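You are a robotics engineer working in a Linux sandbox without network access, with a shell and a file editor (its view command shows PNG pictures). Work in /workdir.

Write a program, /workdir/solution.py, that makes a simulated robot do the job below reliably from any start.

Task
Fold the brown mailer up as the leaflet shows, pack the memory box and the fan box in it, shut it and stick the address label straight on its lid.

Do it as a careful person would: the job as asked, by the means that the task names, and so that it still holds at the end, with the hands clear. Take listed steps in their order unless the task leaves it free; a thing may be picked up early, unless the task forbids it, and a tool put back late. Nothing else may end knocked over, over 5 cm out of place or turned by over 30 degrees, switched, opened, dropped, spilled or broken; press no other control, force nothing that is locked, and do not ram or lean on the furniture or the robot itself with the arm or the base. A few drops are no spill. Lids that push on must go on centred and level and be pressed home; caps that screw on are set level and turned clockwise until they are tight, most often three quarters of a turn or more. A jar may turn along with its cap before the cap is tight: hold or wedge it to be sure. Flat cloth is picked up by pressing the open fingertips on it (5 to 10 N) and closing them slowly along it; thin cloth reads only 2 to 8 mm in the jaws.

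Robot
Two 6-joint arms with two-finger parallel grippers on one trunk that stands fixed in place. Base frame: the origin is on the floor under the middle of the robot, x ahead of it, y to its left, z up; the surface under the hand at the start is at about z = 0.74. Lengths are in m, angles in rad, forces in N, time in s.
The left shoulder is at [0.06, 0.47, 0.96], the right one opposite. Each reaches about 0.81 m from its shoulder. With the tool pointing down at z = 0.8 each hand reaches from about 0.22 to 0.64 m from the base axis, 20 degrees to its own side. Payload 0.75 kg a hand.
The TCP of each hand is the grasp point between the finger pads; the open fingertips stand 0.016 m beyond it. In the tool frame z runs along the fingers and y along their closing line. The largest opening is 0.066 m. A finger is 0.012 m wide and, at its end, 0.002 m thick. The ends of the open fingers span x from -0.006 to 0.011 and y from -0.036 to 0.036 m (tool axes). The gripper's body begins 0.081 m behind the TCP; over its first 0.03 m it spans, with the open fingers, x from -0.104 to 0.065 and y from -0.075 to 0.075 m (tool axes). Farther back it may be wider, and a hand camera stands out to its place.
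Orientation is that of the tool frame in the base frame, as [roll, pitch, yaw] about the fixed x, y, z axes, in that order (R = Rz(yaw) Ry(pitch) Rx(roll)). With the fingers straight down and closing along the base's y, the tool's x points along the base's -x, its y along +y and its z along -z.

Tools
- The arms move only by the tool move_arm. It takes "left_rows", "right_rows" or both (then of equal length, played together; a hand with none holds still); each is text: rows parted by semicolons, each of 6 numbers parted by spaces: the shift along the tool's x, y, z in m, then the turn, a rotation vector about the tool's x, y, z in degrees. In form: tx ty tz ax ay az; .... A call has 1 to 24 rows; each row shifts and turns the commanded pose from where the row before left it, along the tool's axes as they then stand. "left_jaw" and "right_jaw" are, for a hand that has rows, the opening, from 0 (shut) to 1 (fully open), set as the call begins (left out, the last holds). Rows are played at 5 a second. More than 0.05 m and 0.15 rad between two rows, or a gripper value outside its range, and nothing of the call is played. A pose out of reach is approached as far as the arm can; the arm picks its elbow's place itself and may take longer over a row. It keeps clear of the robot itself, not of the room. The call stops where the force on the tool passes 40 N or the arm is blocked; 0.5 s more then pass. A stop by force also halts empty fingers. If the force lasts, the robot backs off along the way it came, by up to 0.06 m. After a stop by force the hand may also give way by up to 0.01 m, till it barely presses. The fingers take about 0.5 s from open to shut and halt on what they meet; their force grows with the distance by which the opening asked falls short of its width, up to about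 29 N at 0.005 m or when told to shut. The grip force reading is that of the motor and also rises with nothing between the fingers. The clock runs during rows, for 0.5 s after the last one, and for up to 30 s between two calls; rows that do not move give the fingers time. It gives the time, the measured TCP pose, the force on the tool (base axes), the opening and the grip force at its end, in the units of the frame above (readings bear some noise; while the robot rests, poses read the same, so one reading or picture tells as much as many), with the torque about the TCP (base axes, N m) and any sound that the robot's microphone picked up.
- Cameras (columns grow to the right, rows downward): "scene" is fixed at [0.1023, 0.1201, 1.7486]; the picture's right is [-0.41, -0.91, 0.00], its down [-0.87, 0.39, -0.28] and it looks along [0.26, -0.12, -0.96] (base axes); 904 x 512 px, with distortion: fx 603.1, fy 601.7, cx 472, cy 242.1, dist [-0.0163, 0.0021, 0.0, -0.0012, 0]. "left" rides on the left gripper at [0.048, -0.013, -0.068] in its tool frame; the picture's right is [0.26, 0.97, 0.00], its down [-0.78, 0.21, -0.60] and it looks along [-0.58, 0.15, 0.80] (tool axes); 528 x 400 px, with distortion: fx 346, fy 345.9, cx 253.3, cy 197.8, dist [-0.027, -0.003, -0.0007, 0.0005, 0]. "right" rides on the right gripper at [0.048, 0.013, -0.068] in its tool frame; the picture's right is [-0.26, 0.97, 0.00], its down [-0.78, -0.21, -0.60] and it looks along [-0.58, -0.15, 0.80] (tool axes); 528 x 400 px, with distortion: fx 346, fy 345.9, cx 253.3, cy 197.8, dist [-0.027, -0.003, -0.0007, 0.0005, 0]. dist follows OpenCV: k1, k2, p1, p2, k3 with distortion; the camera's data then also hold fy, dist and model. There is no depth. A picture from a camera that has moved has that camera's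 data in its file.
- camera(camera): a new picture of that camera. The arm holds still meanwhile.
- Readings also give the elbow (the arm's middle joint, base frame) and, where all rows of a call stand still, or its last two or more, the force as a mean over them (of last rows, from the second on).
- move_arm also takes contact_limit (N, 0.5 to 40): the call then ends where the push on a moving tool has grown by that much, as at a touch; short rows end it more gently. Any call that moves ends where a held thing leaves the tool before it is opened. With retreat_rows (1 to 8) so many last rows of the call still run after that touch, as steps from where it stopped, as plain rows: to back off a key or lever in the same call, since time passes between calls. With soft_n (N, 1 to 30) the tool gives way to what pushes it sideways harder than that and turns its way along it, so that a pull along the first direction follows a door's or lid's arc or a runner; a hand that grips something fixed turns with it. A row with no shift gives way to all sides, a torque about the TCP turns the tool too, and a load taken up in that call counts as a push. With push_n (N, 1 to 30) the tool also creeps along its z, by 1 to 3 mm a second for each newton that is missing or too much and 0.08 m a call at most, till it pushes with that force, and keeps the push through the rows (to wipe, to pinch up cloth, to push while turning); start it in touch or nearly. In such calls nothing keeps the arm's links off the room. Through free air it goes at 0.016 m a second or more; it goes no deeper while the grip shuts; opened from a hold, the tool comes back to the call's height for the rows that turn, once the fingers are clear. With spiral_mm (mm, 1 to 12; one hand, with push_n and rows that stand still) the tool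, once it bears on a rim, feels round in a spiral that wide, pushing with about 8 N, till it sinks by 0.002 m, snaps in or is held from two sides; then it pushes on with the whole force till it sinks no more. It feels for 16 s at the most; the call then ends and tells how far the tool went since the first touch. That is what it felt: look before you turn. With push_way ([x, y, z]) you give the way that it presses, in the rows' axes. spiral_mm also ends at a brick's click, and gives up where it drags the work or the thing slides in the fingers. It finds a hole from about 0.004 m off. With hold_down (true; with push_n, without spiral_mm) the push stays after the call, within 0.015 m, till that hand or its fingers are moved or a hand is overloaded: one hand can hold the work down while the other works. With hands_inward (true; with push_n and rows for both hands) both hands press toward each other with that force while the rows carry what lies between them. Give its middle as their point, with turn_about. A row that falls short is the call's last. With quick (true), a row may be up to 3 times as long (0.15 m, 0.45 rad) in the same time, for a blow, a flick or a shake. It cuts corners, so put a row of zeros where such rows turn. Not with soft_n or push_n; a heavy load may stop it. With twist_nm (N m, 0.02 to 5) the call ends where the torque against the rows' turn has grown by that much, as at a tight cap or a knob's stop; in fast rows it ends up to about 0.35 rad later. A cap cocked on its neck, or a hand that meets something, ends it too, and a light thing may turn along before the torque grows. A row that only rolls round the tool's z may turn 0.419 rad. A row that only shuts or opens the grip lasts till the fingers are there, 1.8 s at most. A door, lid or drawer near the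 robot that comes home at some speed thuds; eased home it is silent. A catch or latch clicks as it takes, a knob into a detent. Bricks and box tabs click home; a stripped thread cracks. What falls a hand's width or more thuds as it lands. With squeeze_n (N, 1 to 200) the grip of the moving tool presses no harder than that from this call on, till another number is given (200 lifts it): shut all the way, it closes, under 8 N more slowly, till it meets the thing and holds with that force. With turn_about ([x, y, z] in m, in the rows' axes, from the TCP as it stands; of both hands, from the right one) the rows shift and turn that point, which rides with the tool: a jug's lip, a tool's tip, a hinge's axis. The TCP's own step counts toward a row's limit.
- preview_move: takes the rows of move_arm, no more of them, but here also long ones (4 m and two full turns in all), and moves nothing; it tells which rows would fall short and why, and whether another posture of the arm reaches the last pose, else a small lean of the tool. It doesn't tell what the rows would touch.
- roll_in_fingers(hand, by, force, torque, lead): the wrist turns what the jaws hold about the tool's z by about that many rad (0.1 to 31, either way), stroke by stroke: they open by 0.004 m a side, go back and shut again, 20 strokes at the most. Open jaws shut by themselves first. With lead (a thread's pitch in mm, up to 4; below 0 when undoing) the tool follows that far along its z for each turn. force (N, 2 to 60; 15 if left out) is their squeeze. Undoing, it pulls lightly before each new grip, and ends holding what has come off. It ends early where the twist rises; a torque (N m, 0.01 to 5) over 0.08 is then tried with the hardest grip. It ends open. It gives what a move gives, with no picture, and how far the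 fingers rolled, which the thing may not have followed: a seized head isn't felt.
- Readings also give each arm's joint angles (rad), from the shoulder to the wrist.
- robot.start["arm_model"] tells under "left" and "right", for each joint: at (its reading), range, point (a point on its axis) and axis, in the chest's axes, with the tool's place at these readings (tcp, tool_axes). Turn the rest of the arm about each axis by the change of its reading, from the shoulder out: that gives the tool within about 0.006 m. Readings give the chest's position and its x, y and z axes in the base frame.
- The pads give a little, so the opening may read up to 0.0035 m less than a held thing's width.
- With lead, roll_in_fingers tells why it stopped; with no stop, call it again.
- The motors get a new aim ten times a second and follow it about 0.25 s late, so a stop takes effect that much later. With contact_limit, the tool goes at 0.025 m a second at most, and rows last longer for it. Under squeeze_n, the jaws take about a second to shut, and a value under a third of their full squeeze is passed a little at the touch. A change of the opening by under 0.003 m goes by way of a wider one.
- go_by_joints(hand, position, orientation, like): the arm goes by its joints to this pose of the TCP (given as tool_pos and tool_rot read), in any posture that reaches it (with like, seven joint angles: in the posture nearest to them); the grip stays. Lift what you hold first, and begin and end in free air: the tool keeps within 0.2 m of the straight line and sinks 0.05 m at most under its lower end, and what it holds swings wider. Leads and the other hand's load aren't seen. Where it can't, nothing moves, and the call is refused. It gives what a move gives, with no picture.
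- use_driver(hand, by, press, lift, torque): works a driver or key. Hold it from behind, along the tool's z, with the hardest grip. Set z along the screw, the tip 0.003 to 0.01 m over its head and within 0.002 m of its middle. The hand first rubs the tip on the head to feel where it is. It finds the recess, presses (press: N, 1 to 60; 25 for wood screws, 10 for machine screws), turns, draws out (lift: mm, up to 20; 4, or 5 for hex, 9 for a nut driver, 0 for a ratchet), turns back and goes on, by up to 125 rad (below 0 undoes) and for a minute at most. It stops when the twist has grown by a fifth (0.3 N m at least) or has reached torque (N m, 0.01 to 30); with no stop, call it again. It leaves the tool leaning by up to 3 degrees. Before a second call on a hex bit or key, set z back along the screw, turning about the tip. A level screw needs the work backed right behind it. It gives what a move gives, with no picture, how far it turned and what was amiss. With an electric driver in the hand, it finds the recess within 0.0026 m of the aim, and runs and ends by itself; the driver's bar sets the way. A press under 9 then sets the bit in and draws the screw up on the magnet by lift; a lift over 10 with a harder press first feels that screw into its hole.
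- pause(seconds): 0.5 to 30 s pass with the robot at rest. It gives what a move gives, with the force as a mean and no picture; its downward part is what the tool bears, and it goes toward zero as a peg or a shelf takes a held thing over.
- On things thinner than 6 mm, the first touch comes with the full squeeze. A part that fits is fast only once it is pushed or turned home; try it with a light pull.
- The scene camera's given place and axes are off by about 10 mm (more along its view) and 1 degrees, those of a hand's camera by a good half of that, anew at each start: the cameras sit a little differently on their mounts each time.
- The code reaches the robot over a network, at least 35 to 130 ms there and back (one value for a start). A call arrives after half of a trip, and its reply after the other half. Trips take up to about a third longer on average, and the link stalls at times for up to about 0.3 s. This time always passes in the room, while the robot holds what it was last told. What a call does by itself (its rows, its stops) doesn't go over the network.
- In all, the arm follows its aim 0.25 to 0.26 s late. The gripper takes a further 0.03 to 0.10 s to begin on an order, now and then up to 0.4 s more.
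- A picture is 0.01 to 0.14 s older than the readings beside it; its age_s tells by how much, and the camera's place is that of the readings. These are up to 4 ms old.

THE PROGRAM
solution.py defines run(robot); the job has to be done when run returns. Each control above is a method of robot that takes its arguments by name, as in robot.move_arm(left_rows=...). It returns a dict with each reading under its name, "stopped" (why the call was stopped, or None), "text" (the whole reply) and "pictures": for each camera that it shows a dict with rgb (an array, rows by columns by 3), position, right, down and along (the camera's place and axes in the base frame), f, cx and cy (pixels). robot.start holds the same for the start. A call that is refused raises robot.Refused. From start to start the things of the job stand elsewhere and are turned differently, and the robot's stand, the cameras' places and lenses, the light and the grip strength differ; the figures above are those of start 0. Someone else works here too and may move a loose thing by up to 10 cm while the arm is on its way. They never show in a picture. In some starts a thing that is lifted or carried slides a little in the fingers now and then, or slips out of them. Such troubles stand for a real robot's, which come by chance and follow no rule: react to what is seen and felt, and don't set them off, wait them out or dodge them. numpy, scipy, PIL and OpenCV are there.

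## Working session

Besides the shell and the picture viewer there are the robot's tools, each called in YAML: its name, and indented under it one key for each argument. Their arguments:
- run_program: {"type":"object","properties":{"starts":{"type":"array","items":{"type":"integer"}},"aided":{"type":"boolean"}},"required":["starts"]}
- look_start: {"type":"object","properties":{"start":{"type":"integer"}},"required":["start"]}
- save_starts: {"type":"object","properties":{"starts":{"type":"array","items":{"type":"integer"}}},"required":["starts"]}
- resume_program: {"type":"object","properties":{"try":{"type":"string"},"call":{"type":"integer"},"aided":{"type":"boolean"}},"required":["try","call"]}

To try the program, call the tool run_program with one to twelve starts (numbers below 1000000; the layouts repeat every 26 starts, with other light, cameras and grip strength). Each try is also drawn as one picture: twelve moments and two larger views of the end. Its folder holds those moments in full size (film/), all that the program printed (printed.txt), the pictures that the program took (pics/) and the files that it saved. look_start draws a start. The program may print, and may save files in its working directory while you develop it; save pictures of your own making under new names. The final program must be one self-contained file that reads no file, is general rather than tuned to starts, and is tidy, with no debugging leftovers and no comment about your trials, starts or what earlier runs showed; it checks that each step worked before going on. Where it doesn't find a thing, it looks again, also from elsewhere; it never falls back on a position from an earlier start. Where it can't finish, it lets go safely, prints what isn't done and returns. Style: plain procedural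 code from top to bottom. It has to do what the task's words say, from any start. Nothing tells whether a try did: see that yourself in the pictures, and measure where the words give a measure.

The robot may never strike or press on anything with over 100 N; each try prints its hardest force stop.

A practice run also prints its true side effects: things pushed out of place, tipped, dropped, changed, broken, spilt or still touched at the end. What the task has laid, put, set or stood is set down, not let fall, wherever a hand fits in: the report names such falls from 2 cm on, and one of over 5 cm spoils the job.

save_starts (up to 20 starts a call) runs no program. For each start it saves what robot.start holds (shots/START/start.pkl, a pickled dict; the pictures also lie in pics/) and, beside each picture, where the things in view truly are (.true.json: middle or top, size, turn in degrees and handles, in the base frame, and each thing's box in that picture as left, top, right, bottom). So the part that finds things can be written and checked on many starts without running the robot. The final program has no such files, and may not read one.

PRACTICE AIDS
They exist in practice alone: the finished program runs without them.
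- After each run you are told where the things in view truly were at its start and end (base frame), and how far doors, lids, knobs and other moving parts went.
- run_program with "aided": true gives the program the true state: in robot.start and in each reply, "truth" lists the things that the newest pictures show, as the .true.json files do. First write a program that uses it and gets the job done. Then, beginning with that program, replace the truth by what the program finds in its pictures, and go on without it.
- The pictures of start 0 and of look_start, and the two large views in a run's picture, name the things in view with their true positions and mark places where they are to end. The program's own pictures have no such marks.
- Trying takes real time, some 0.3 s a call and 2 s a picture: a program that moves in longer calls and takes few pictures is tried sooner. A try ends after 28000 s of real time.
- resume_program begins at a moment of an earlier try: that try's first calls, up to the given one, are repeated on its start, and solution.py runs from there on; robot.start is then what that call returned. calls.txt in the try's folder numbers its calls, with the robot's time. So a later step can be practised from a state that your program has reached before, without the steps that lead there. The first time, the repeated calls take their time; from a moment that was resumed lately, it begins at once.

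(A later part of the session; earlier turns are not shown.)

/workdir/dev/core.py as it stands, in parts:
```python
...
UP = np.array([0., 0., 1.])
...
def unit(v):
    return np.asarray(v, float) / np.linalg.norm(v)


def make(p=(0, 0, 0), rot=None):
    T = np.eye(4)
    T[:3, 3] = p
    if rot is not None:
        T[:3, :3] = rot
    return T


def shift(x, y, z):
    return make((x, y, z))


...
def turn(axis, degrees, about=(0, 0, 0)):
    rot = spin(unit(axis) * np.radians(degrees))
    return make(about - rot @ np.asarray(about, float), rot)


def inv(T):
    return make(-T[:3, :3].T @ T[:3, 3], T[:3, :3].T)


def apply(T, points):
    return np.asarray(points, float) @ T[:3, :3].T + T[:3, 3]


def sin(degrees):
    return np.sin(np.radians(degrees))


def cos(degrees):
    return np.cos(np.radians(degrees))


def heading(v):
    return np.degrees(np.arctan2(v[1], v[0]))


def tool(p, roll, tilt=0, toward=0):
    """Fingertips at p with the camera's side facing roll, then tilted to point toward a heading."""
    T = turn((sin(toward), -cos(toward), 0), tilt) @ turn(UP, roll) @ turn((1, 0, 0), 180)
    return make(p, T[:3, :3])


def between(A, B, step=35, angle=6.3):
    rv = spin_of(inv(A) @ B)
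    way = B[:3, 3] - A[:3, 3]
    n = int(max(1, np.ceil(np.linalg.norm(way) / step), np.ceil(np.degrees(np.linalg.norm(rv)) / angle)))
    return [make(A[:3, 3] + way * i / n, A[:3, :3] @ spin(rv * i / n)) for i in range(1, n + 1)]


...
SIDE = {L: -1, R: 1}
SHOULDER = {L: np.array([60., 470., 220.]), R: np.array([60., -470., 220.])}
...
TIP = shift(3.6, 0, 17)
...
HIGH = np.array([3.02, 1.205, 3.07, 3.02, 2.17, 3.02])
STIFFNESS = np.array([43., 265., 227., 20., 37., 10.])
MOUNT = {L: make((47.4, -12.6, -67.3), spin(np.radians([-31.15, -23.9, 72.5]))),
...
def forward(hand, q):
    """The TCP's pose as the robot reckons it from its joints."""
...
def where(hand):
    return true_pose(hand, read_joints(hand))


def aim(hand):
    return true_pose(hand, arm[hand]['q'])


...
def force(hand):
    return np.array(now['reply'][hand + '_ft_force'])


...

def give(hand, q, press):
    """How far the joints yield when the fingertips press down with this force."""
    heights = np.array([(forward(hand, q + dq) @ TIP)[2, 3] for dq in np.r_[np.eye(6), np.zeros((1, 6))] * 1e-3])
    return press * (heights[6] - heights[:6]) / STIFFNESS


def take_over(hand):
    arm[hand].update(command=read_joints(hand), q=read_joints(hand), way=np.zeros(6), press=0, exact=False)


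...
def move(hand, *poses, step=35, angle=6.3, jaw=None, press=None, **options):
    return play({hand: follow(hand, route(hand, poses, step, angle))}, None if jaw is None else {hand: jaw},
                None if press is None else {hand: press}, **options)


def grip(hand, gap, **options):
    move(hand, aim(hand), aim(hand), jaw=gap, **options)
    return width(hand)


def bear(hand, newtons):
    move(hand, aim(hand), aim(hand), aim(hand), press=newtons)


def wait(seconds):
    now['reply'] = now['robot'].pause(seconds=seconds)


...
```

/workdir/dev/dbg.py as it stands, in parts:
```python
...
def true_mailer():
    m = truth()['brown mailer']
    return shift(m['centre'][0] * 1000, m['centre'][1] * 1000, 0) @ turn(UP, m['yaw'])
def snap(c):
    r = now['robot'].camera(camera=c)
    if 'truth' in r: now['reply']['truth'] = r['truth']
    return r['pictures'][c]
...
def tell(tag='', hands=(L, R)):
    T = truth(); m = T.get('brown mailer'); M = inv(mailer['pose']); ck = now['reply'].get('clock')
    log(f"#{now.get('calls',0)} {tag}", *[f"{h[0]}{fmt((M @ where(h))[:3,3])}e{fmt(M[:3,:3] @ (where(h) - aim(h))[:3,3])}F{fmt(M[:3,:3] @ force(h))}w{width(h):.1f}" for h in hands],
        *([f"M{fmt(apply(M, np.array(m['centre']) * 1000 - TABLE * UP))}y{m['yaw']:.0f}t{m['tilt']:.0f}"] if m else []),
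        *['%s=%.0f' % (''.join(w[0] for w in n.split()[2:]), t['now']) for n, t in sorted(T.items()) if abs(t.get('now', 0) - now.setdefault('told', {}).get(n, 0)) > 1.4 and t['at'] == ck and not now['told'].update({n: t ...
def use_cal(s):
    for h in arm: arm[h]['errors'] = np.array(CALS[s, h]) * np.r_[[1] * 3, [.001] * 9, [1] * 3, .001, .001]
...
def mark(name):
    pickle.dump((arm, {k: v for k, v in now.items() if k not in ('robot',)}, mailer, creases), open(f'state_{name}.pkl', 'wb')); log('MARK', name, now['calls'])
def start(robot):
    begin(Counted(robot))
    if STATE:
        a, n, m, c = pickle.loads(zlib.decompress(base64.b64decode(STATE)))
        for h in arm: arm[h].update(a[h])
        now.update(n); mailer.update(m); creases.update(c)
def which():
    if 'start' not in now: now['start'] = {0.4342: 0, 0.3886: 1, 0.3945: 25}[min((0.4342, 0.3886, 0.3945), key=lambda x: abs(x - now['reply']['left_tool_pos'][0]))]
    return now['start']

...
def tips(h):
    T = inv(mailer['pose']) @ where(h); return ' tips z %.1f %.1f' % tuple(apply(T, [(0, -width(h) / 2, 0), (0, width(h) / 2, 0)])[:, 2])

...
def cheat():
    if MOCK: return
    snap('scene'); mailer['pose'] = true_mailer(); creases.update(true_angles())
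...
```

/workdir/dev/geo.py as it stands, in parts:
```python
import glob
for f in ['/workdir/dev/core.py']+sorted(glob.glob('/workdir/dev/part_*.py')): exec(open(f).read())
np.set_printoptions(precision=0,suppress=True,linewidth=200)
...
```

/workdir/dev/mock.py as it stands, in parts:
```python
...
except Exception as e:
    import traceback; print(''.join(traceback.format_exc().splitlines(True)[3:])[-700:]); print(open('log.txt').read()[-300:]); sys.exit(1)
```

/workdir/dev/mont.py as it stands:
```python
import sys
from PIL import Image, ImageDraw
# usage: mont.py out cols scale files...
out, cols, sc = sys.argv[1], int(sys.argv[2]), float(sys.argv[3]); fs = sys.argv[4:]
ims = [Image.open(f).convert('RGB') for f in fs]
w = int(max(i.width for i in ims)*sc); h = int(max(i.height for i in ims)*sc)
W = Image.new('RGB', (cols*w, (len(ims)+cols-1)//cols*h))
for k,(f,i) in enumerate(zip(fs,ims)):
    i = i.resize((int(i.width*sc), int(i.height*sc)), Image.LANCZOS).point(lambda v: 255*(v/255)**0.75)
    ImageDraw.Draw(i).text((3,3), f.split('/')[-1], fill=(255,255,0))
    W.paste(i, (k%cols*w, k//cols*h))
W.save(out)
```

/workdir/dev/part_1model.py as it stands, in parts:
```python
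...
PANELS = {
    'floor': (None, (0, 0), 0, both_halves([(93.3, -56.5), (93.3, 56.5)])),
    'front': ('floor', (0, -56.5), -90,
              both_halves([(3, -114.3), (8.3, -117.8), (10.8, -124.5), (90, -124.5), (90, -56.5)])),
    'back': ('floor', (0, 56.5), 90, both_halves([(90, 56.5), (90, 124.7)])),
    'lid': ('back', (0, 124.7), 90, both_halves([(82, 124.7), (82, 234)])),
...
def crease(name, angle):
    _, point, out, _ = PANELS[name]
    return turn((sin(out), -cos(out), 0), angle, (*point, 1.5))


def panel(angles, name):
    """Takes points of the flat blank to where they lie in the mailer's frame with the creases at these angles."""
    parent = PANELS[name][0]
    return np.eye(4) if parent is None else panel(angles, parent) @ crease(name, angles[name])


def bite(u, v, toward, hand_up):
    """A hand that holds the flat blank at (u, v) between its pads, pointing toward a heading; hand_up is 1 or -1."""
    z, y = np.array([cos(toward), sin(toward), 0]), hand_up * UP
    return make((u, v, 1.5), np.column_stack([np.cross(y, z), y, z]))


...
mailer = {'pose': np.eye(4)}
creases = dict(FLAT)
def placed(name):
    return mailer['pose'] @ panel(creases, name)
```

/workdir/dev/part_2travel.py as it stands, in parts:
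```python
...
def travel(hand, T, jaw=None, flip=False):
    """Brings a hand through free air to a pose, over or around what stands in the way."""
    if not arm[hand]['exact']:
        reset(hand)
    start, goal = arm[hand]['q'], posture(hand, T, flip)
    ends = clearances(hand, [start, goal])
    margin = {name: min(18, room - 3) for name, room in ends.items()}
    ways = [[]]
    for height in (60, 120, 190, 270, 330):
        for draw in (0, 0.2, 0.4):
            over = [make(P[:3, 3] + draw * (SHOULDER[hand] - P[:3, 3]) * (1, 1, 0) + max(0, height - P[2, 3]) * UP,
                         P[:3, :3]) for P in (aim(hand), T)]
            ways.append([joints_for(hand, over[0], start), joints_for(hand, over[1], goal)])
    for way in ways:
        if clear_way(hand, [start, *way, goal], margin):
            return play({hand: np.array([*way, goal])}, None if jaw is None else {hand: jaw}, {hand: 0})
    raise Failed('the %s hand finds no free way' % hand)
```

```bash
cd /workdir && cat > dev/part_5erect.py <<'P'


# ---------------------------------------------------------------- folding the tray

def spot(x, y, yaw):
    return shift(x, y, 0) @ turn(UP, yaw)


def above(T, height):
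    return shift(0, 0, height) @ T


def behind(T, distance):
    return T @ shift(0, 0, -distance)


def start_flap(name, edge, length, roll, angle, skew=0):
    """Raises a flat flap: one finger bears on it by the crease while the other clamps its free edge."""
    out = PANELS[name][2]
    way = np.array([cos(out), sin(out), 0])
    middle = np.array([*edge, 1.6 + 5 * sin(abs(skew))]) - 30 * way
    flat = turn(way, skew, middle) @ tool(middle, roll, -2.3, out)

    def raised(a):
        hinge = np.array([*edge, 1.5]) - length * way
        return mailer['pose'] @ make(-(6 - a / 20) * way) @ turn(np.cross(way, UP), a, hinge) @ flat

    travel(L, above(mailer['pose'] @ flat, 25), 66)
    move(L, above(mailer['pose'] @ flat, 6), step=10)
    move(L, mailer['pose'] @ flat, step=3)
    grip(L, 58)
    bear(L, 16)
    move(L, raised(0), step=2, jaw=46, squeeze_n=10)
    tell('pinched' + tips(L), [L])
    move(L, raised(13), angle=4.5, press=14)
    move(L, *[raised(a) for a in np.linspace(18, angle, 7)], press=5)
    tell('raised', [L])
    wait(3)
    tell('waited', [L])
    grip(L, 66, squeeze_n=200)
    move(L, behind(aim(L), 35), press=0)


def catch_front():
    """Takes hold of the half-raised front wall from above; the closing jaws draw it upright."""
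    def over(a):
        gap = 16 * cos(a) / sin(a) + 3 / sin(a)
        edge = apply(crease('front', a), (-35, -124.5, 0))
        return mailer['pose'] @ tool(edge + (0, gap / 2, -16), 180)

    first = max(creases['front'], 18)
    travel(L, above(over(first), 40), 66)
    move(L, over(first), step=10)
    grip(L, 0, squeeze_n=14)
    tell('closing', [L])
    move(L, *[over(a) for a in np.linspace(first + 4, 90, 16)])
    grip(L, 0, squeeze_n=200)
    tell('caught', [L])


def carry(*places):
    hold = inv(mailer['pose']) @ aim(L)
    stops = [mailer['pose'], *places]
    move(L, *[T @ hold for A, B in zip(stops, stops[1:]) for T in between(A, B, 12, 4)])
    mailer['pose'] = places[-1]
    tell('carried', [L])


def move_tray(*places, roll=180):
    hold = placed('front') @ bite(-35, -92, 90, 1 if roll == 180 else -1)
    travel(L, behind(hold, 60), 30)
    move(L, hold, step=15)
    grip(L, 0)
    carry(*places)
    grip(L, 20)
    move(L, behind(aim(L), 60))


def crease_front():
    hold = inv(mailer['pose'] @ crease('front', 90)) @ aim(L)
    for angles, seconds in ((np.linspace(95, 149, 12), 9), (np.linspace(143, 79, 12), 1), ([85, 89], 0.5)):
        move(L, *[mailer['pose'] @ crease('front', a) @ hold for a in angles])
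        tell('crease', [L])
        wait(seconds)
    grip(L, 20)
    move(L, behind(aim(L), 45))
    creases['front'] = 89


def hold_down(point, tilt):
    p = apply(mailer['pose'], point)
    way = heading(p - SHOULDER[R])
    T = tool(p, way + 180, tilt, way)
    travel(R, above(T, 30), 66)
    move(R, T, step=8)
    bear(R, 15)


def let_up():
    move(R, above(aim(R), 25), step=8, press=0)
    move(R, behind(aim(R), 100))
    travel(R, tool((290, -130, 170), -120))


def push_over(name, lead, edge, state, roll, gap, lean=0):
    """The hand's pose for pushing a flap by its edge with the back of a finger."""
    out = PANELS[lead][2]
    way = np.array([cos(out), sin(out), 0])
    P = panel({**creases, **state}, name)
    slope = max(104.5, sum(state.values()))
    tip = apply(P, (*edge, 0)) - 20 * (cos(slope) * way + sin(slope) * UP)
    return mailer['pose'] @ tool(tip + (2.3 + gap / 2) * way, roll, lean, 0)


def crease_back(angle):
    def at(a):
        return push_over('left wing', 'back', (-116, 216.5), {'back': a}, 0, 0, 18)

    first = creases['back']
    travel(L, mailer['pose'] @ shift(0, 12, 40) @ inv(mailer['pose']) @ at(first), 0)
    move(L, above(aim(L), -40))
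    for a in (45, 90, angle):
        move(L, *[at(a) for a in np.linspace(first, a, 12)])
        tell('back', [L, R]); first = a
    wait(9)
    move(L, *[at(a) for a in np.linspace(angle, 78, 14)])
    creases['back'] = 88
    move(L, behind(aim(L), 50))


def crease_ear(side, wall, angle):
    name, s, k = '%s %s ear' % (side, wall), SIDE[side], 1 if wall == 'back' else -1

    def at(a):
        tip = apply(panel({**creases, name: a}, name), (s * 128, k * 97, -10))
        part = np.clip(a / 80, 0, 1)
        lean, swing = (47 - 7 * part, 55 * part) if wall == 'back' else (15, 15 * part)
        return mailer['pose'] @ tool(tip, 90 - 12 * s, lean, heading((-s * cos(swing), sin(swing))))

    first = creases[name] - 14
    travel(L, behind(at(first), 45), 0)
    move(L, at(first), step=15)
    move(L, *[at(a) for a in np.linspace(first, angle, 20)])
    tell(name, [L, R])
    wait(8)
    move(L, *[at(a) for a in np.linspace(angle, 70, 8)])
    move(L, behind(aim(L), 50))
    creases[name] = 88


def roll_side(side):
    s = SIDE[side]
    outer, top, inner = (side + part for part in (' outer', ' top', ' inner'))

    def at(a, b):
        return push_over(inner, inner, (s * 234, -16), {outer: a, top: max(0, b - 40) * 9 / 14,
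                                                        inner: b - max(0, b - 40) * 9 / 14}, 90, 66)

    first = creases[top] + creases[inner]
    travel(L, mailer['pose'] @ shift(10 * s, 0, 40) @ inv(mailer['pose']) @ at(0, first), 66)
    move(L, above(aim(L), -40))
    move(L, *[at(0, b) for b in np.linspace(first, 55, 6)])
    tell('inner', [L, R])
    move(L, *[at(a, 55) for a in np.linspace(5, 89, 16)])
    tell('outer', [L, R])
    move(L, *[at(89, b) for b in np.linspace(60, 95, 6)])
    tell('over', [L, R]); snap(L); mark(side + 'over')
    for b in (110, 125, 138, 150, 160, 170, 178):
        tip = apply(panel({**creases, outer: 90, top: b / 2, inner: b / 2}, inner), (s * 212, -16, 0))
        gap = min(66, 96 - abs(tip[0]))
        move(L, mailer['pose'] @ tool(tip + (s * gap / 2, 0, 0), 90), jaw=gap, step=6)
        tell(b, [L])
    grip(L, 0)
    tell('pinched', [L]); snap(L)
    grip(L, 30)
    tell('opened', [L])
    move(L, above(aim(L), 70))
    creases.update({outer: 90, top: 90, inner: 90})
P
cat > dev/e14.py <<'P'
def run(robot):
    start(robot); use_cal(which()); snap('scene'); M = mailer['pose'] = true_mailer()
    travel(R, tool((290, -130, 170), -120))
    short = 415 - M[0, 3]
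    if short > 5:
        G = M @ tool((0, 40, 3), -90)
        travel(L, above(G, 20), 66); move(L, G, step=6); bear(L, 18); move(L, shift(short + 12, 0, 0) @ G, step=6); tell('dragged', [L]); move(L, shift(short, 0, 0) @ G, press=0, step=4); move(L, above(aim(L), 40))
        mailer['pose'] = shift(short, 0, 0) @ M; cheat()
    start_flap('front', (-35, -124.5), 68, 180, 52); creases['front'] = 24; cheat(); mark('a')
    catch_front(); carry(spot(410, 360, -90)); crease_front(); cheat(); tell('front', [L]); mark('front')
    assert 80 < creases['front'] < 95
    start_flap('back', (-102, 121.7), 65, 180, 36, -10); creases['back'] = 15; cheat(); tell('back', [L]); mark('b')
    assert creases['back'] > 8
    hold_down((203, -10, 6), 41); crease_back(148); cheat(); tell('back', [L]); let_up(); mark('back')
    move_tray(spot(430, 335, -116)); cheat(); hold_down((203, -5, 6), 41); mark('p2')
    for w in ('front', 'back'): crease_ear(L, w, 147); cheat(); tell('ear', [L])
    mark('ears')
    start_flap('left inner', (-234, 0), 69, -90, 50); creases['left inner'] = 22; cheat(); mark('c')
    roll_side(L); snap(L); mark('left')
P
dev/b e14 && for s in 0 1 25; do python3 dev/mock.py $s; done
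```

```text
16:42:12
~~~~^^^^^^^^^^^^^^^^^^^^^^^^^^^^^^^^^^^^^^^^^
  File "/workdir/solution.py", line 491, in start_flap
    move(L, *[raised(a) for a in np.linspace(18, angle, 7)], press=5)
    ~~~~^^^^^^^^^^^^^^^^^^^^^^^^^^^^^^^^^^^^^^^^^^^^^^^^^^^^^^^^^^^^^
  File "/workdir/solution.py", line 284, in move
    return play({hand: follow(hand, route(hand, poses, step, angle))}, None if jaw is None else {hand: jaw},
                None if press is None else {hand: press}, **options)
  File "/workdir/solution.py", line 699, in play
    return _play(joints, *a, **k)
  File "/workdir/solution.py", line 254, in play
    raise Failed('the %s arm does not reach' % hand)
<run_path>.Failed: the left arm does not reach

34,-52,57)e(1,6,4)F(-0,-0,0)w0.0 M(116,-38,1)y-90t0
#35 front l(-34,-50,109)e(1,8,10)F(-0,-0,0)w20.0 M(116,-38,1)y-90t0
MARK front 35
#41 pinched tips z 2.7 1.1 l(-107,84,2)e(-5,-2,-1)F(-0,-0,0)w46.0 M(116,-38,1)y-90t0
NOT ALLOWED left [491.2 462.   21.4] [  -4.2   25.2  125.4   92.2   14.2 -189.7]

~~~~^^^^^^^^^^^^^^^^^^^^^^^^^^^^^^^^^^^^^^^^^
  File "/workdir/solution.py", line 491, in start_flap
    move(L, *[raised(a) for a in np.linspace(18, angle, 7)], press=5)
    ~~~~^^^^^^^^^^^^^^^^^^^^^^^^^^^^^^^^^^^^^^^^^^^^^^^^^^^^^^^^^^^^^
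  File "/workdir/solution.py", line 284, in move
    return play({hand: follow(hand, route(hand, poses, step, angle))}, None if jaw is None else {hand: jaw},
                None if press is None else {hand: press}, **options)
  File "/workdir/solution.py", line 699, in play
    return _play(joints, *a, **k)
  File "/workdir/solution.py", line 254, in play
    raise Failed('the %s arm does not reach' % hand)
<run_path>.Failed: the left arm does not reach

l(-34,-52,57)e(1,6,3)F(1,-0,1)w0.0 M(112,-46,1)y-72t0
#35 front l(-33,-50,108)e(2,8,10)F(1,-0,1)w20.0 M(112,-46,1)y-72t0
MARK front 35
#41 pinched tips z 2.6 0.8 l(-106,83,2)e(-4,-3,-1)F(1,-0,1)w46.0 M(112,-46,1)y-72t0
NOT ALLOWED left [491.2 462.   21.4] [  -4.7   23.8  128.3   98.1   10.9 -190.7]

~~~~^^^^^^^^^^^^^^^^^^^^^^^^^^^^^^^^^^^^^^^^^
  File "/workdir/solution.py", line 491, in start_flap
    move(L, *[raised(a) for a in np.linspace(18, angle, 7)], press=5)
    ~~~~^^^^^^^^^^^^^^^^^^^^^^^^^^^^^^^^^^^^^^^^^^^^^^^^^^^^^^^^^^^^^
  File "/workdir/solution.py", line 284, in move
    return play({hand: follow(hand, route(hand, poses, step, angle))}, None if jaw is None else {hand: jaw},
                None if press is None else {hand: press}, **options)
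  File "/workdir/solution.py", line 699, in play
    return _play(joints, *a, **k)
  File "/workdir/solution.py", line 254, in play
    raise Failed('the %s arm does not reach' % hand)
<run_path>.Failed: the left arm does not reach

se l(-34,-52,57)e(1,6,3)F(-0,0,1)w0.0 M(116,-6,1)y-95t0
#35 front l(-33,-50,108)e(2,8,10)F(-0,0,1)w20.0 M(116,-6,1)y-95t0
MARK front 35
#41 pinched tips z 2.7 0.9 l(-106,83,2)e(-4,-3,-1)F(-0,0,1)w46.0 M(116,-6,1)y-95t0
NOT ALLOWED left [492.  462.   19.8] [  -3.3   24.2  125.9   71.9   10.8 -173.4]
```

```bash
cd /workdir && sed -i "s/(-102, 121.7), 65, 180, 36, -10/(-102, 121.7), 65, 0, 36, -10/" dev/e14.py && sed -i 's/\[3:\])\[-700:\])/[3:])[-450:])/; s/read()\[-300:\]/read()[-170:]/' dev/mock.py && dev/b e14 && for s in 0 1 25; do python3 dev/mock.py $s || break; done
```

```text
16:44:31
mock ok 217 s 4 pictures
mock ok 217 s 4 pictures
mock ok 215 s 4 pictures
```

run_program:
  starts: [0,25]
  aided: true

```text
start 0: the program crashed; ended at 66 s after 38 calls; force stops 0; side effects: none; picture: runs/021_start0/film.png
truly, at the start (base frame, m): brown mailer middle [0.372, 0.244, 0.741], turned -90.0 degrees; memory box middle [0.349, -0.075, 0.748], turned 179.0 degrees; brown mailer inside top [0.376, 0.244, 0.743], turned -90.0 degrees; fan box middle [0.486, -0.017, 0.751], turned 91.0 degrees; address label middle [0.357, -0.228, 0.815], turned -115.0 degrees; brown mailer back wall middle [0.463, 0.244, 0.741], turned to -0.0 degrees (shut 90.0, open 0.0); brown mailer right back ear middle [0.462, 0.129, 0.741], turned to 0.0 degrees (shut 90.0, open 0.0); brown mailer lid middle [0.552, 0.244, 0.741], turned to -0.0 degrees (shut 90.0, open 0.0); brown mailer left back ear middle [0.461, 0.359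, 0.741], turned to 0.0 degrees (shut 90.0, open 0.0); brown mailer right outer wall middle [0.373, 0.116, 0.741], turned to -0.0 degrees (shut 90.0, open 0.0); brown mailer right inner wall middle [0.373, 0.042, 0.741], turned to 0.0 degrees (shut 90.0, open 0.0); brown mailer left outer wall middle [0.372, 0.371, 0.741], turned to -0.0 degrees (shut 90.0, open 0.0); brown mailer front wall middle [0.282, 0.243, 0.741], turned to 0.0 degrees (shut 90.0, open 0.0); label feeder middle [0.381, -0.24, 0.777], turned -115.0 degrees; brown mailer right lid wing middle [0.552, 0.137, 0.741], turned to 0.0 degrees (shut 90.0, open 0.0); brown mailer left lid wing middle [0.551, 0.351, 0.741], turned to 0.0 degrees (shut 90.0, open 0.0)
truly, at the end (base frame, m): brown mailer middle [0.419, 0.235, 0.742], turned -91.0 degrees; memory box middle [0.349, -0.075, 0.748], turned 179.0 degrees; brown mailer inside top [0.423, 0.235, 0.743], turned -91.0 degrees; fan box middle [0.491, -0.018, 0.751], turned 86.0 degrees; address label middle [0.357, -0.228, 0.815], turned -115.0 degrees; brown mailer left front ear middle [0.332, 0.352, 0.742], turned to 0.0 degrees (shut 90.0, open 0.0); brown mailer left wall top middle [0.422, 0.4, 0.742], turned to -0.1 degrees (shut 90.0, open 0.0); brown mailer left outer wall middle [0.422, 0.363, 0.742], turned to 0.1 degrees (shut 90.0, open 0.0); brown mailer left inner wall middle [0.423, 0.437, 0.742], turned to -0.1 degrees (shut 90.0, open 0.0); brown mailer front wall middle [0.329, 0.237, 0.742], turned to 0.1 degrees (shut 90.0, open 0.0); brown mailer left back ear middle [0.511, 0.349, 0.742], turned to 0.0 degrees (shut 90.0, open 0.0); label feeder middle [0.381, -0.24, 0.777], turned -115.0 degrees; brown mailer back wall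 middle [0.51, 0.234, 0.742], turned to -0.0 degrees (shut 90.0, open 0.0); brown mailer right inner wall middle [0.416, 0.034, 0.742], turned to 0.1 degrees (shut 90.0, open 0.0); brown mailer left lid wing middle [0.601, 0.339, 0.742], turned to 0.4 degrees (shut 90.0, open 0.0); brown mailer right front ear middle [0.328, 0.122, 0.742], turned to 0.2 degrees (shut 90.0, open 0.0)
truly, parts that move: brown mailer back wall turns from 90 (shut) to 0 (open) degrees: -0 at the start, -0.1 to 0.1 on the way, -0 at the end; brown mailer right back ear turns from 90 (shut) to 0 (open) degrees: 0 at the start, 0 to 0.3 on the way, 0.3 at the end; brown mailer lid turns from 90 (shut) to 0 (open) degrees: -0 at the start, -0.1 to -0 on the way, 0 at the end; brown mailer left back ear turns from 90 (shut) to 0 (open) degrees: 0 at the start, 0 to 0 on the way, 0 at the end; brown mailer right outer wall turns from 90 (shut) to 0 (open) degrees: -0 at the start, -0 to 0.7 on the way, 0 at the end; brown mailer right inner wall turns from 90 (shut) to 0 (open) degrees: 0 at the start, 0 to 0.1 on the way, 0.1 at the end; brown mailer left outer wall turns from 90 (shut) to 0 (open) degrees: -0 at the start, -0 to 0.7 on the way, 0.1 at the end; brown mailer front wall turns from 90 (shut) to 0 (open) degrees: 0 at the start, 0 to 12.7 on the way, 0.1 at the end
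Traceback (most recent call last):
  File "solution.py", line 710, in run
    assert 80 < creases['front'] < 95
           ^^^^^^^^^^^^^^^^^^^^^^^^^^
AssertionError

start 25: the program crashed; ended at 68 s after 39 calls; force stops 1, the hardest at 40 N; side effects: none; picture: runs/021_start25/film.png
truly, at the start (base frame, m): brown mailer middle [0.404, 0.244, 0.741], turned -95.0 degrees; memory box middle [0.479, -0.156, 0.748], turned 93.0 degrees; brown mailer inside top [0.408, 0.244, 0.743], turned -95.0 degrees; fan box middle [0.366, -0.147, 0.751], turned 158.0 degrees; address label middle [0.395, -0.305, 0.815], turned -93.0 degrees; brown mailer front wall middle [0.314, 0.251, 0.741], turned to 0.0 degrees (shut 90.0, open 0.0); brown mailer back wall middle [0.494, 0.237, 0.741], turned to -0.0 degrees (shut 90.0, open 0.0); label feeder middle [0.42, -0.306, 0.777], turned -93.0 degrees; brown mailer right outer wall middle [0.393, 0.117, 0.741], turned to -0.0 degrees (shut 90.0, open 0.0); brown mailer left outer wall middle [0.414, 0.371, 0.741], turned to -0.0 degrees (shut 90.0, open 0.0); brown mailer right front ear middle [0.306, 0.137, 0.741], turned to -0.0 degrees (shut 90.0, open 0.0); brown mailer left front ear middle [0.325, 0.366, 0.741], turned to -0.0 degrees (shut 90.0, open 0.0); brown mailer right back ear middle [0.483, 0.122, 0.741], turned to 0.0 degrees (shut 90.0, open 0.0); brown mailer left back ear middle [0.502, 0.351, 0.741], turned to 0.0 degrees (shut 90.0, open 0.0); brown mailer right wall top middle [0.39, 0.08, 0.741], turned to 0.0 degrees (shut 90.0, open 0.0); brown mailer left wall top middle [0.417, 0.408, 0.741], turned to 0.0 degrees (shut 90.0, open 0.0)
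truly, at the end (base frame, m): brown mailer middle [0.418, 0.238, 0.742], turned -95.0 degrees; memory box middle [0.479, -0.156, 0.748], turned 93.0 degrees; brown mailer inside top [0.422, 0.237, 0.743], turned -95.0 degrees; fan box middle [0.366, -0.147, 0.751], turned 158.0 degrees; address label middle [0.395, -0.305, 0.815], turned -93.0 degrees; brown mailer left front ear middle [0.34, 0.36, 0.746], turned to 0.0 degrees (shut 90.0, open 0.0); brown mailer left wall top middle [0.433, 0.402, 0.742], turned to -0.1 degrees (shut 90.0, open 0.0); brown mailer left outer wall middle [0.43, 0.365, 0.742], turned to 0.1 degrees (shut 90.0, open 0.0); brown mailer left inner wall middle [0.437, 0.439, 0.742], turned to -0.1 degrees (shut 90.0, open 0.0); brown mailer front wall middle [0.329, 0.246, 0.746], turned to 8.5 degrees (shut 90.0, open 0.0); brown mailer left back ear middle [0.517, 0.344, 0.742], turned to 0.1 degrees (shut 90.0, open 0.0); brown mailer back wall middle [0.508, 0.229, 0.742], turned to -0.1 degrees (shut 90.0, open 0.0); label feeder middle [0.42, -0.306, 0.777], turned -93.0 degrees; brown mailer right inner wall middle [0.4, 0.037, 0.742], turned to -0.0 degrees (shut 90.0, open 0.0); brown mailer right front ear middle [0.319, 0.131, 0.746], turned to 0.1 degrees (shut 90.0, open 0.0); brown mailer left lid wing middle [0.607, 0.328, 0.742], turned to 0.1 degrees (shut 90.0, open 0.0)
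truly, parts that move: brown mailer front wall turns from 90 (shut) to 0 (open) degrees: 0 at the start, 0 to 12.8 on the way, 8.5 at the end; brown mailer back wall turns from 90 (shut) to 0 (open) degrees: -0 at the start, -0.2 to -0 on the way, -0.1 at the end; brown mailer right outer wall turns from 90 (shut) to 0 (open) degrees: -0 at the start, -0 to 0.4 on the way, 0.1 at the end; brown mailer left outer wall turns from 90 (shut) to 0 (open) degrees: -0 at the start, -0 to 0.2 on the way, 0.1 at the end; brown mailer right front ear turns from 90 (shut) to 0 (open) degrees: -0 at the start, -0 to 0.1 on the way, 0.1 at the end; brown mailer left front ear turns from 90 (shut) to 0 (open) degrees: -0 at the start, -0 to -0 on the way, 0 at the end; brown mailer right back ear turns from 90 (shut) to 0 (open) degrees: 0 at the start, 0 to 0.1 on the way, 0.1 at the end; brown mailer left back ear turns from 90 (shut) to 0 (open) degrees: 0 at the start, 0 to 0.1 on the way, 0.1 at the end
Traceback (most recent call last):
  File "solution.py", line 710, in run
    assert 80 < creases['front'] < 95
           ^^^^^^^^^^^^^^^^^^^^^^^^^^
AssertionError
```

```bash
cd /workdir && dev/r 4 0.6
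```

```text
runs/021_start0 16:46:22
#8 dragged l(9,81,2)e(9,-14,-1)F(-4,-17,26)w65.6 M(9,40,1)y-90t0
#17 pinched tips z 0.9 2.7 l(-35,-95,2)e(0,-6,0)F(-5,-11,23)w58.4 M(0,0,2)y-90t0
#19 raised l(-38,-74,25)e(-3,2,-7)F(-3,-7,3)w45.5 M(0,3,2)y-91t0
#20 waited l(-38,-74,25)e(-3,2,-7)F(-3,-6,4)w45.5 M(0,3,2)y-91t0
MARK a 23
#26 closing l(-36,-94,4)e(-1,-2,-2)F(-1,-2,2)w0.0 M(-0,0,2)y-91t0
#28 caught l(-35,-57,53)e(-0,-1,-0)F(-2,-5,2)w0.0 M(-0,0,2)y-91t0
#29 carried l(-36,-55,56)e(-1,2,2)F(1,6,-3)w0.0 M(125,9,2)y-91t0
#30 crease l(-35,-12,27)e(-0,0,-2)F(-1,-10,2)w0.0 M(125,9,2)y-91t0
#32 crease l(-34,-66,53)e(1,0,1)F(1,5,-3)w0.0 M(125,9,2)y-91t0
#34 crease l(-35,-58,53)e(0,-0,-1)F(-1,-6,2)w0.0 M(125,9,2)y-91t0
#38 front l(-160,-72,97)e(-1,-2,-1)F(-1,-1,-4)w20.1 M(-0,0,2)y-91t0
MARK front 38
runs/021_start25 16:46:22
  !! 8 {'stopped': 'stopped in row 4 (left hand): the force on the tool passed its limit at 40 N (the readings are from after the '}
#8 dragged l(2,46,3)e(0,0,0)F(2,5,3)w65.9 M(2,5,1)y-95t0
#18 pinched tips z 0.8 2.6 l(-35,-94,2)e(0,-5,0)F(-5,-13,27)w59.7 M(0,-1,2)y-94t0
#20 raised l(-36,-75,24)e(-1,2,-7)F(-2,-7,2)w46.5 M(2,3,2)y-95t0 fw=7
#21 waited l(-36,-74,24)e(-1,2,-7)F(-3,-6,3)w46.5 M(2,3,2)y-95t0
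MARK a 24
#27 closing l(-36,-93,4)e(-1,-1,-1)F(-1,-0,8)w56.3 M(0,0,2)y-95t0
#29 caught l(-34,-57,52)e(1,-0,-1)F(-2,-5,2)w0.0 M(-0,1,2)y-95t0
#30 carried l(-34,-56,51)e(1,1,-2)F(2,3,-3)w0.0 M(122,8,2)y-95t0
#31 crease l(-35,-11,27)e(-0,1,-1)F(-1,-8,2)w0.0 M(122,8,2)y-95t0
#33 crease l(-35,-65,52)e(-0,1,-1)F(1,5,-3)w0.0 M(122,8,2)y-95t0
#35 crease l(-36,-58,53)e(-1,-1,-0)F(-1,-5,2)w0.0 M(122,8,2)y-95t0
#39 front l(-151,-80,99)e(-0,0,0)F(0,0,-4)w20.1 M(0,0,2)y-95t0
MARK front 39Traceback (most recent call last):
  File "/workdir/dev/mont.py", line 6, in <module>
    w = int(max(i.width for i in ims)*sc); h = int(max(i.height for i in ims)*sc)
            ~~~^^^^^^^^^^^^^^^^^^^^^^
ValueError: max() iterable argument is empty
```

```bash
cd /workdir && python3 - <<'P'
s=open('dev/core.py').read()
a=s.index('def give('); b=s.index('def take_over')
s=s[:a]+'''def give(hand, q, push):
    """How far the joints yield when the fingertips push with this force."""
    tips = np.array([(forward(hand, q + dq) @ TIP)[:3, 3] for dq in np.r_[np.eye(6), np.zeros((1, 6))] * 1e-3])
    return (tips[:6] - tips[6]) @ push / STIFFNESS


'''+s[b:]
s=s.replace("press=0, exact","press=0 * UP, exact").replace("press=newtons)","press=-newtons * UP)")
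s=s.replace("def wait(seconds)",'''def settle(hand, T, within=1, axes=(1, 1, 1)):
    """Goes to a pose and aims past it by as much as the fingertips fall short."""
    move(hand, T, step=8)
    for _ in range(3):
        short = (T - where(hand))[:3, 3] * axes
        if np.linalg.norm(short) > within:
            move(hand, make(np.clip(0.8 * short, -4, 4)) @ aim(hand))


def wait(seconds)''')
s=s.replace("[43., 265., 227., 20., 37., 10.]","[54., 300., 250., 20., 50., 10.]")
open('dev/core.py','w').write(s)
s=open('dev/part_2travel.py').read().replace("{hand: 0})","{hand: 0 * UP})"); open('dev/part_2travel.py','w').write(s)
s=open('dev/part_5erect.py').read().replace("press=0)","press=0 * UP)")
a=s.index("    middle = np.array([*edge"); b=s.index("def catch_front")
s=s[:a]+'''    M, edge = mailer['pose'], np.array([*edge, 5 * sin(abs(skew))])
    inward = -M[:3, :3] @ way

    def at(gap, tilt, a=0):
        hand = turn(np.cross(way, UP), tilt, edge) @ turn(way, skew, edge) @ tool(edge - 33 * way, roll)
        return M @ make(gap * way) @ turn(np.cross(way, UP), a, edge - length * way + 1.5 * UP) @ hand

    travel(L, above(at(5, -6), 25), 66)
    move(L, above(at(5, -6), 6), step=10)
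    move(L, above(at(5, -6), -0.7), step=3)
    tell('down' + tips(L), [L])
    settle(L, above(at(-2, -6), -0.3), 1.2, (1, 1, 0))
    tell('slid' + tips(L), [L])
    move(L, at(-2, -2.2), angle=2, press=2 * inward - 3 * UP)
    move(L, at(-2, -2.2), at(-2, -2.2), press=4 * inward - 15 * UP)
    grip(L, 50, squeeze_n=9)
    tell('pinched' + tips(L), [L])
    move(L, *[at(-2, -2.2, a) for a in np.linspace(3, angle, 9)], press=-14 * UP)
    tell('raised', [L])
    wait(3)
    tell('waited', [L])
    move(L, aim(L), aim(L), jaw=66, squeeze_n=200, press=0 * UP)
    move(L, behind(aim(L), 35))


'''+s[b:]
open('dev/part_5erect.py','w').write(s)
s=open('dev/e14.py').read()
a=s.index("    short = 415"); b=s.index("    start_flap('front'")
s=s[:a]+'''    short = np.array([415, 300, 0]) - M[:3, 3]
    G = M @ tool((0, 40, 3), -90)
    travel(L, above(G, 20), 66); move(L, G, step=6); bear(L, 14); move(L, G, press=7 * unit(short) - 14 * UP); move(L, make(short) @ G, step=8); tell('dragged', [L]); bear(L, 0); move(L, above(aim(L), 40))
    mailer['pose'] = make(short) @ M; cheat()
'''+s[b:]
s=s.replace("mark('a')","mark('a'); assert creases['front'] > 12")
open('dev/e14.py','w').write(s)
P
sed -i 's/^python3 dev\/mont.py\(.*\)$/python3 dev\/mont.py\1 2>\/dev\/null/' dev/r; dev/b e14 && for s in 0 25; do python3 dev/mock.py $s || break; done
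```

```text
16:48:40
mock ok 223 s 4 pictures
_side(L); snap(L); mark('left')
    ~~~~~~~~~^^^
  File "/workdir/solution.py", line 626, in roll_side
    travel(L, mailer['pose'] @ shift(10 * s, 0, 40) @ inv(mailer['pose']) @ at(0, first), 66)
    ~~~~~~^^^^^^^^^^^^^^^^^^^^^^^^^^^^^^^^^^^^^^^^^^^^^^^^^^^^^^^^^^^^^^^^^^^^^^^^^^^^^^^^^^^
  File "/workdir/solution.py", line 464, in travel
    raise Failed('the %s hand finds no free way' % hand)
<run_path>.Failed: the left hand finds no free way

0 M(93,17,1)y-95t0
#101 raised l(-176,-8,13)e(10,-8,-16)F(-0,-0,1)w50.0 M(93,17,1)y-95t0
#102 waited l(-176,-8,13)e(10,-8,-16)F(-0,-0,1)w50.0 M(93,17,1)y-95t0
MARK c 104
```

```bash
cd /workdir && ls dev && wc -l dev/*.py
```

```text
b
cal.pkl
calfit.py
calfit2.py
calfit3.py
calvals.py
core.py
dbg.py
dims.py
e1.py
e10.py
e11.py
e12.py
e13.py
e14.py
e2.py
e3.py
e4.py
e5.py
e6.py
e7.py
e8.py
e9.py
flatfit.py
geo.py
kfit.py
kin.py
layouts.py
lib0.py
lib1.py
mock.py
mont.py
outline.py
outline2.py
part_1model.py
part_2travel.py
part_5erect.py
r
servofit.py
top.py
   29 dev/calfit.py
   38 dev/calfit2.py
   50 dev/calfit3.py
    1 dev/calvals.py
  324 dev/core.py
   65 dev/dbg.py
   18 dev/dims.py
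   18 dev/e1.py
   28 dev/e10.py
   17 dev/e11.py
    8 dev/e12.py
   22 dev/e13.py
   18 dev/e14.py
   28 dev/e2.py
   26 dev/e3.py
   19 dev/e4.py
   23 dev/e5.py
   27 dev/e6.py
   25 dev/e7.py
   30 dev/e8.py
   23 dev/e9.py
   57 dev/flatfit.py
   17 dev/geo.py
   17 dev/kfit.py
   18 dev/kin.py
   25 dev/layouts.py
   30 dev/lib0.py
   67 dev/lib1.py
   36 dev/mock.py
   12 dev/mont.py
   54 dev/outline.py
   63 dev/outline2.py
   67 dev/part_1model.py
   73 dev/part_2travel.py
  180 dev/part_5erect.py
   19 dev/servofit.py
   11 dev/top.py
 1583 total
```

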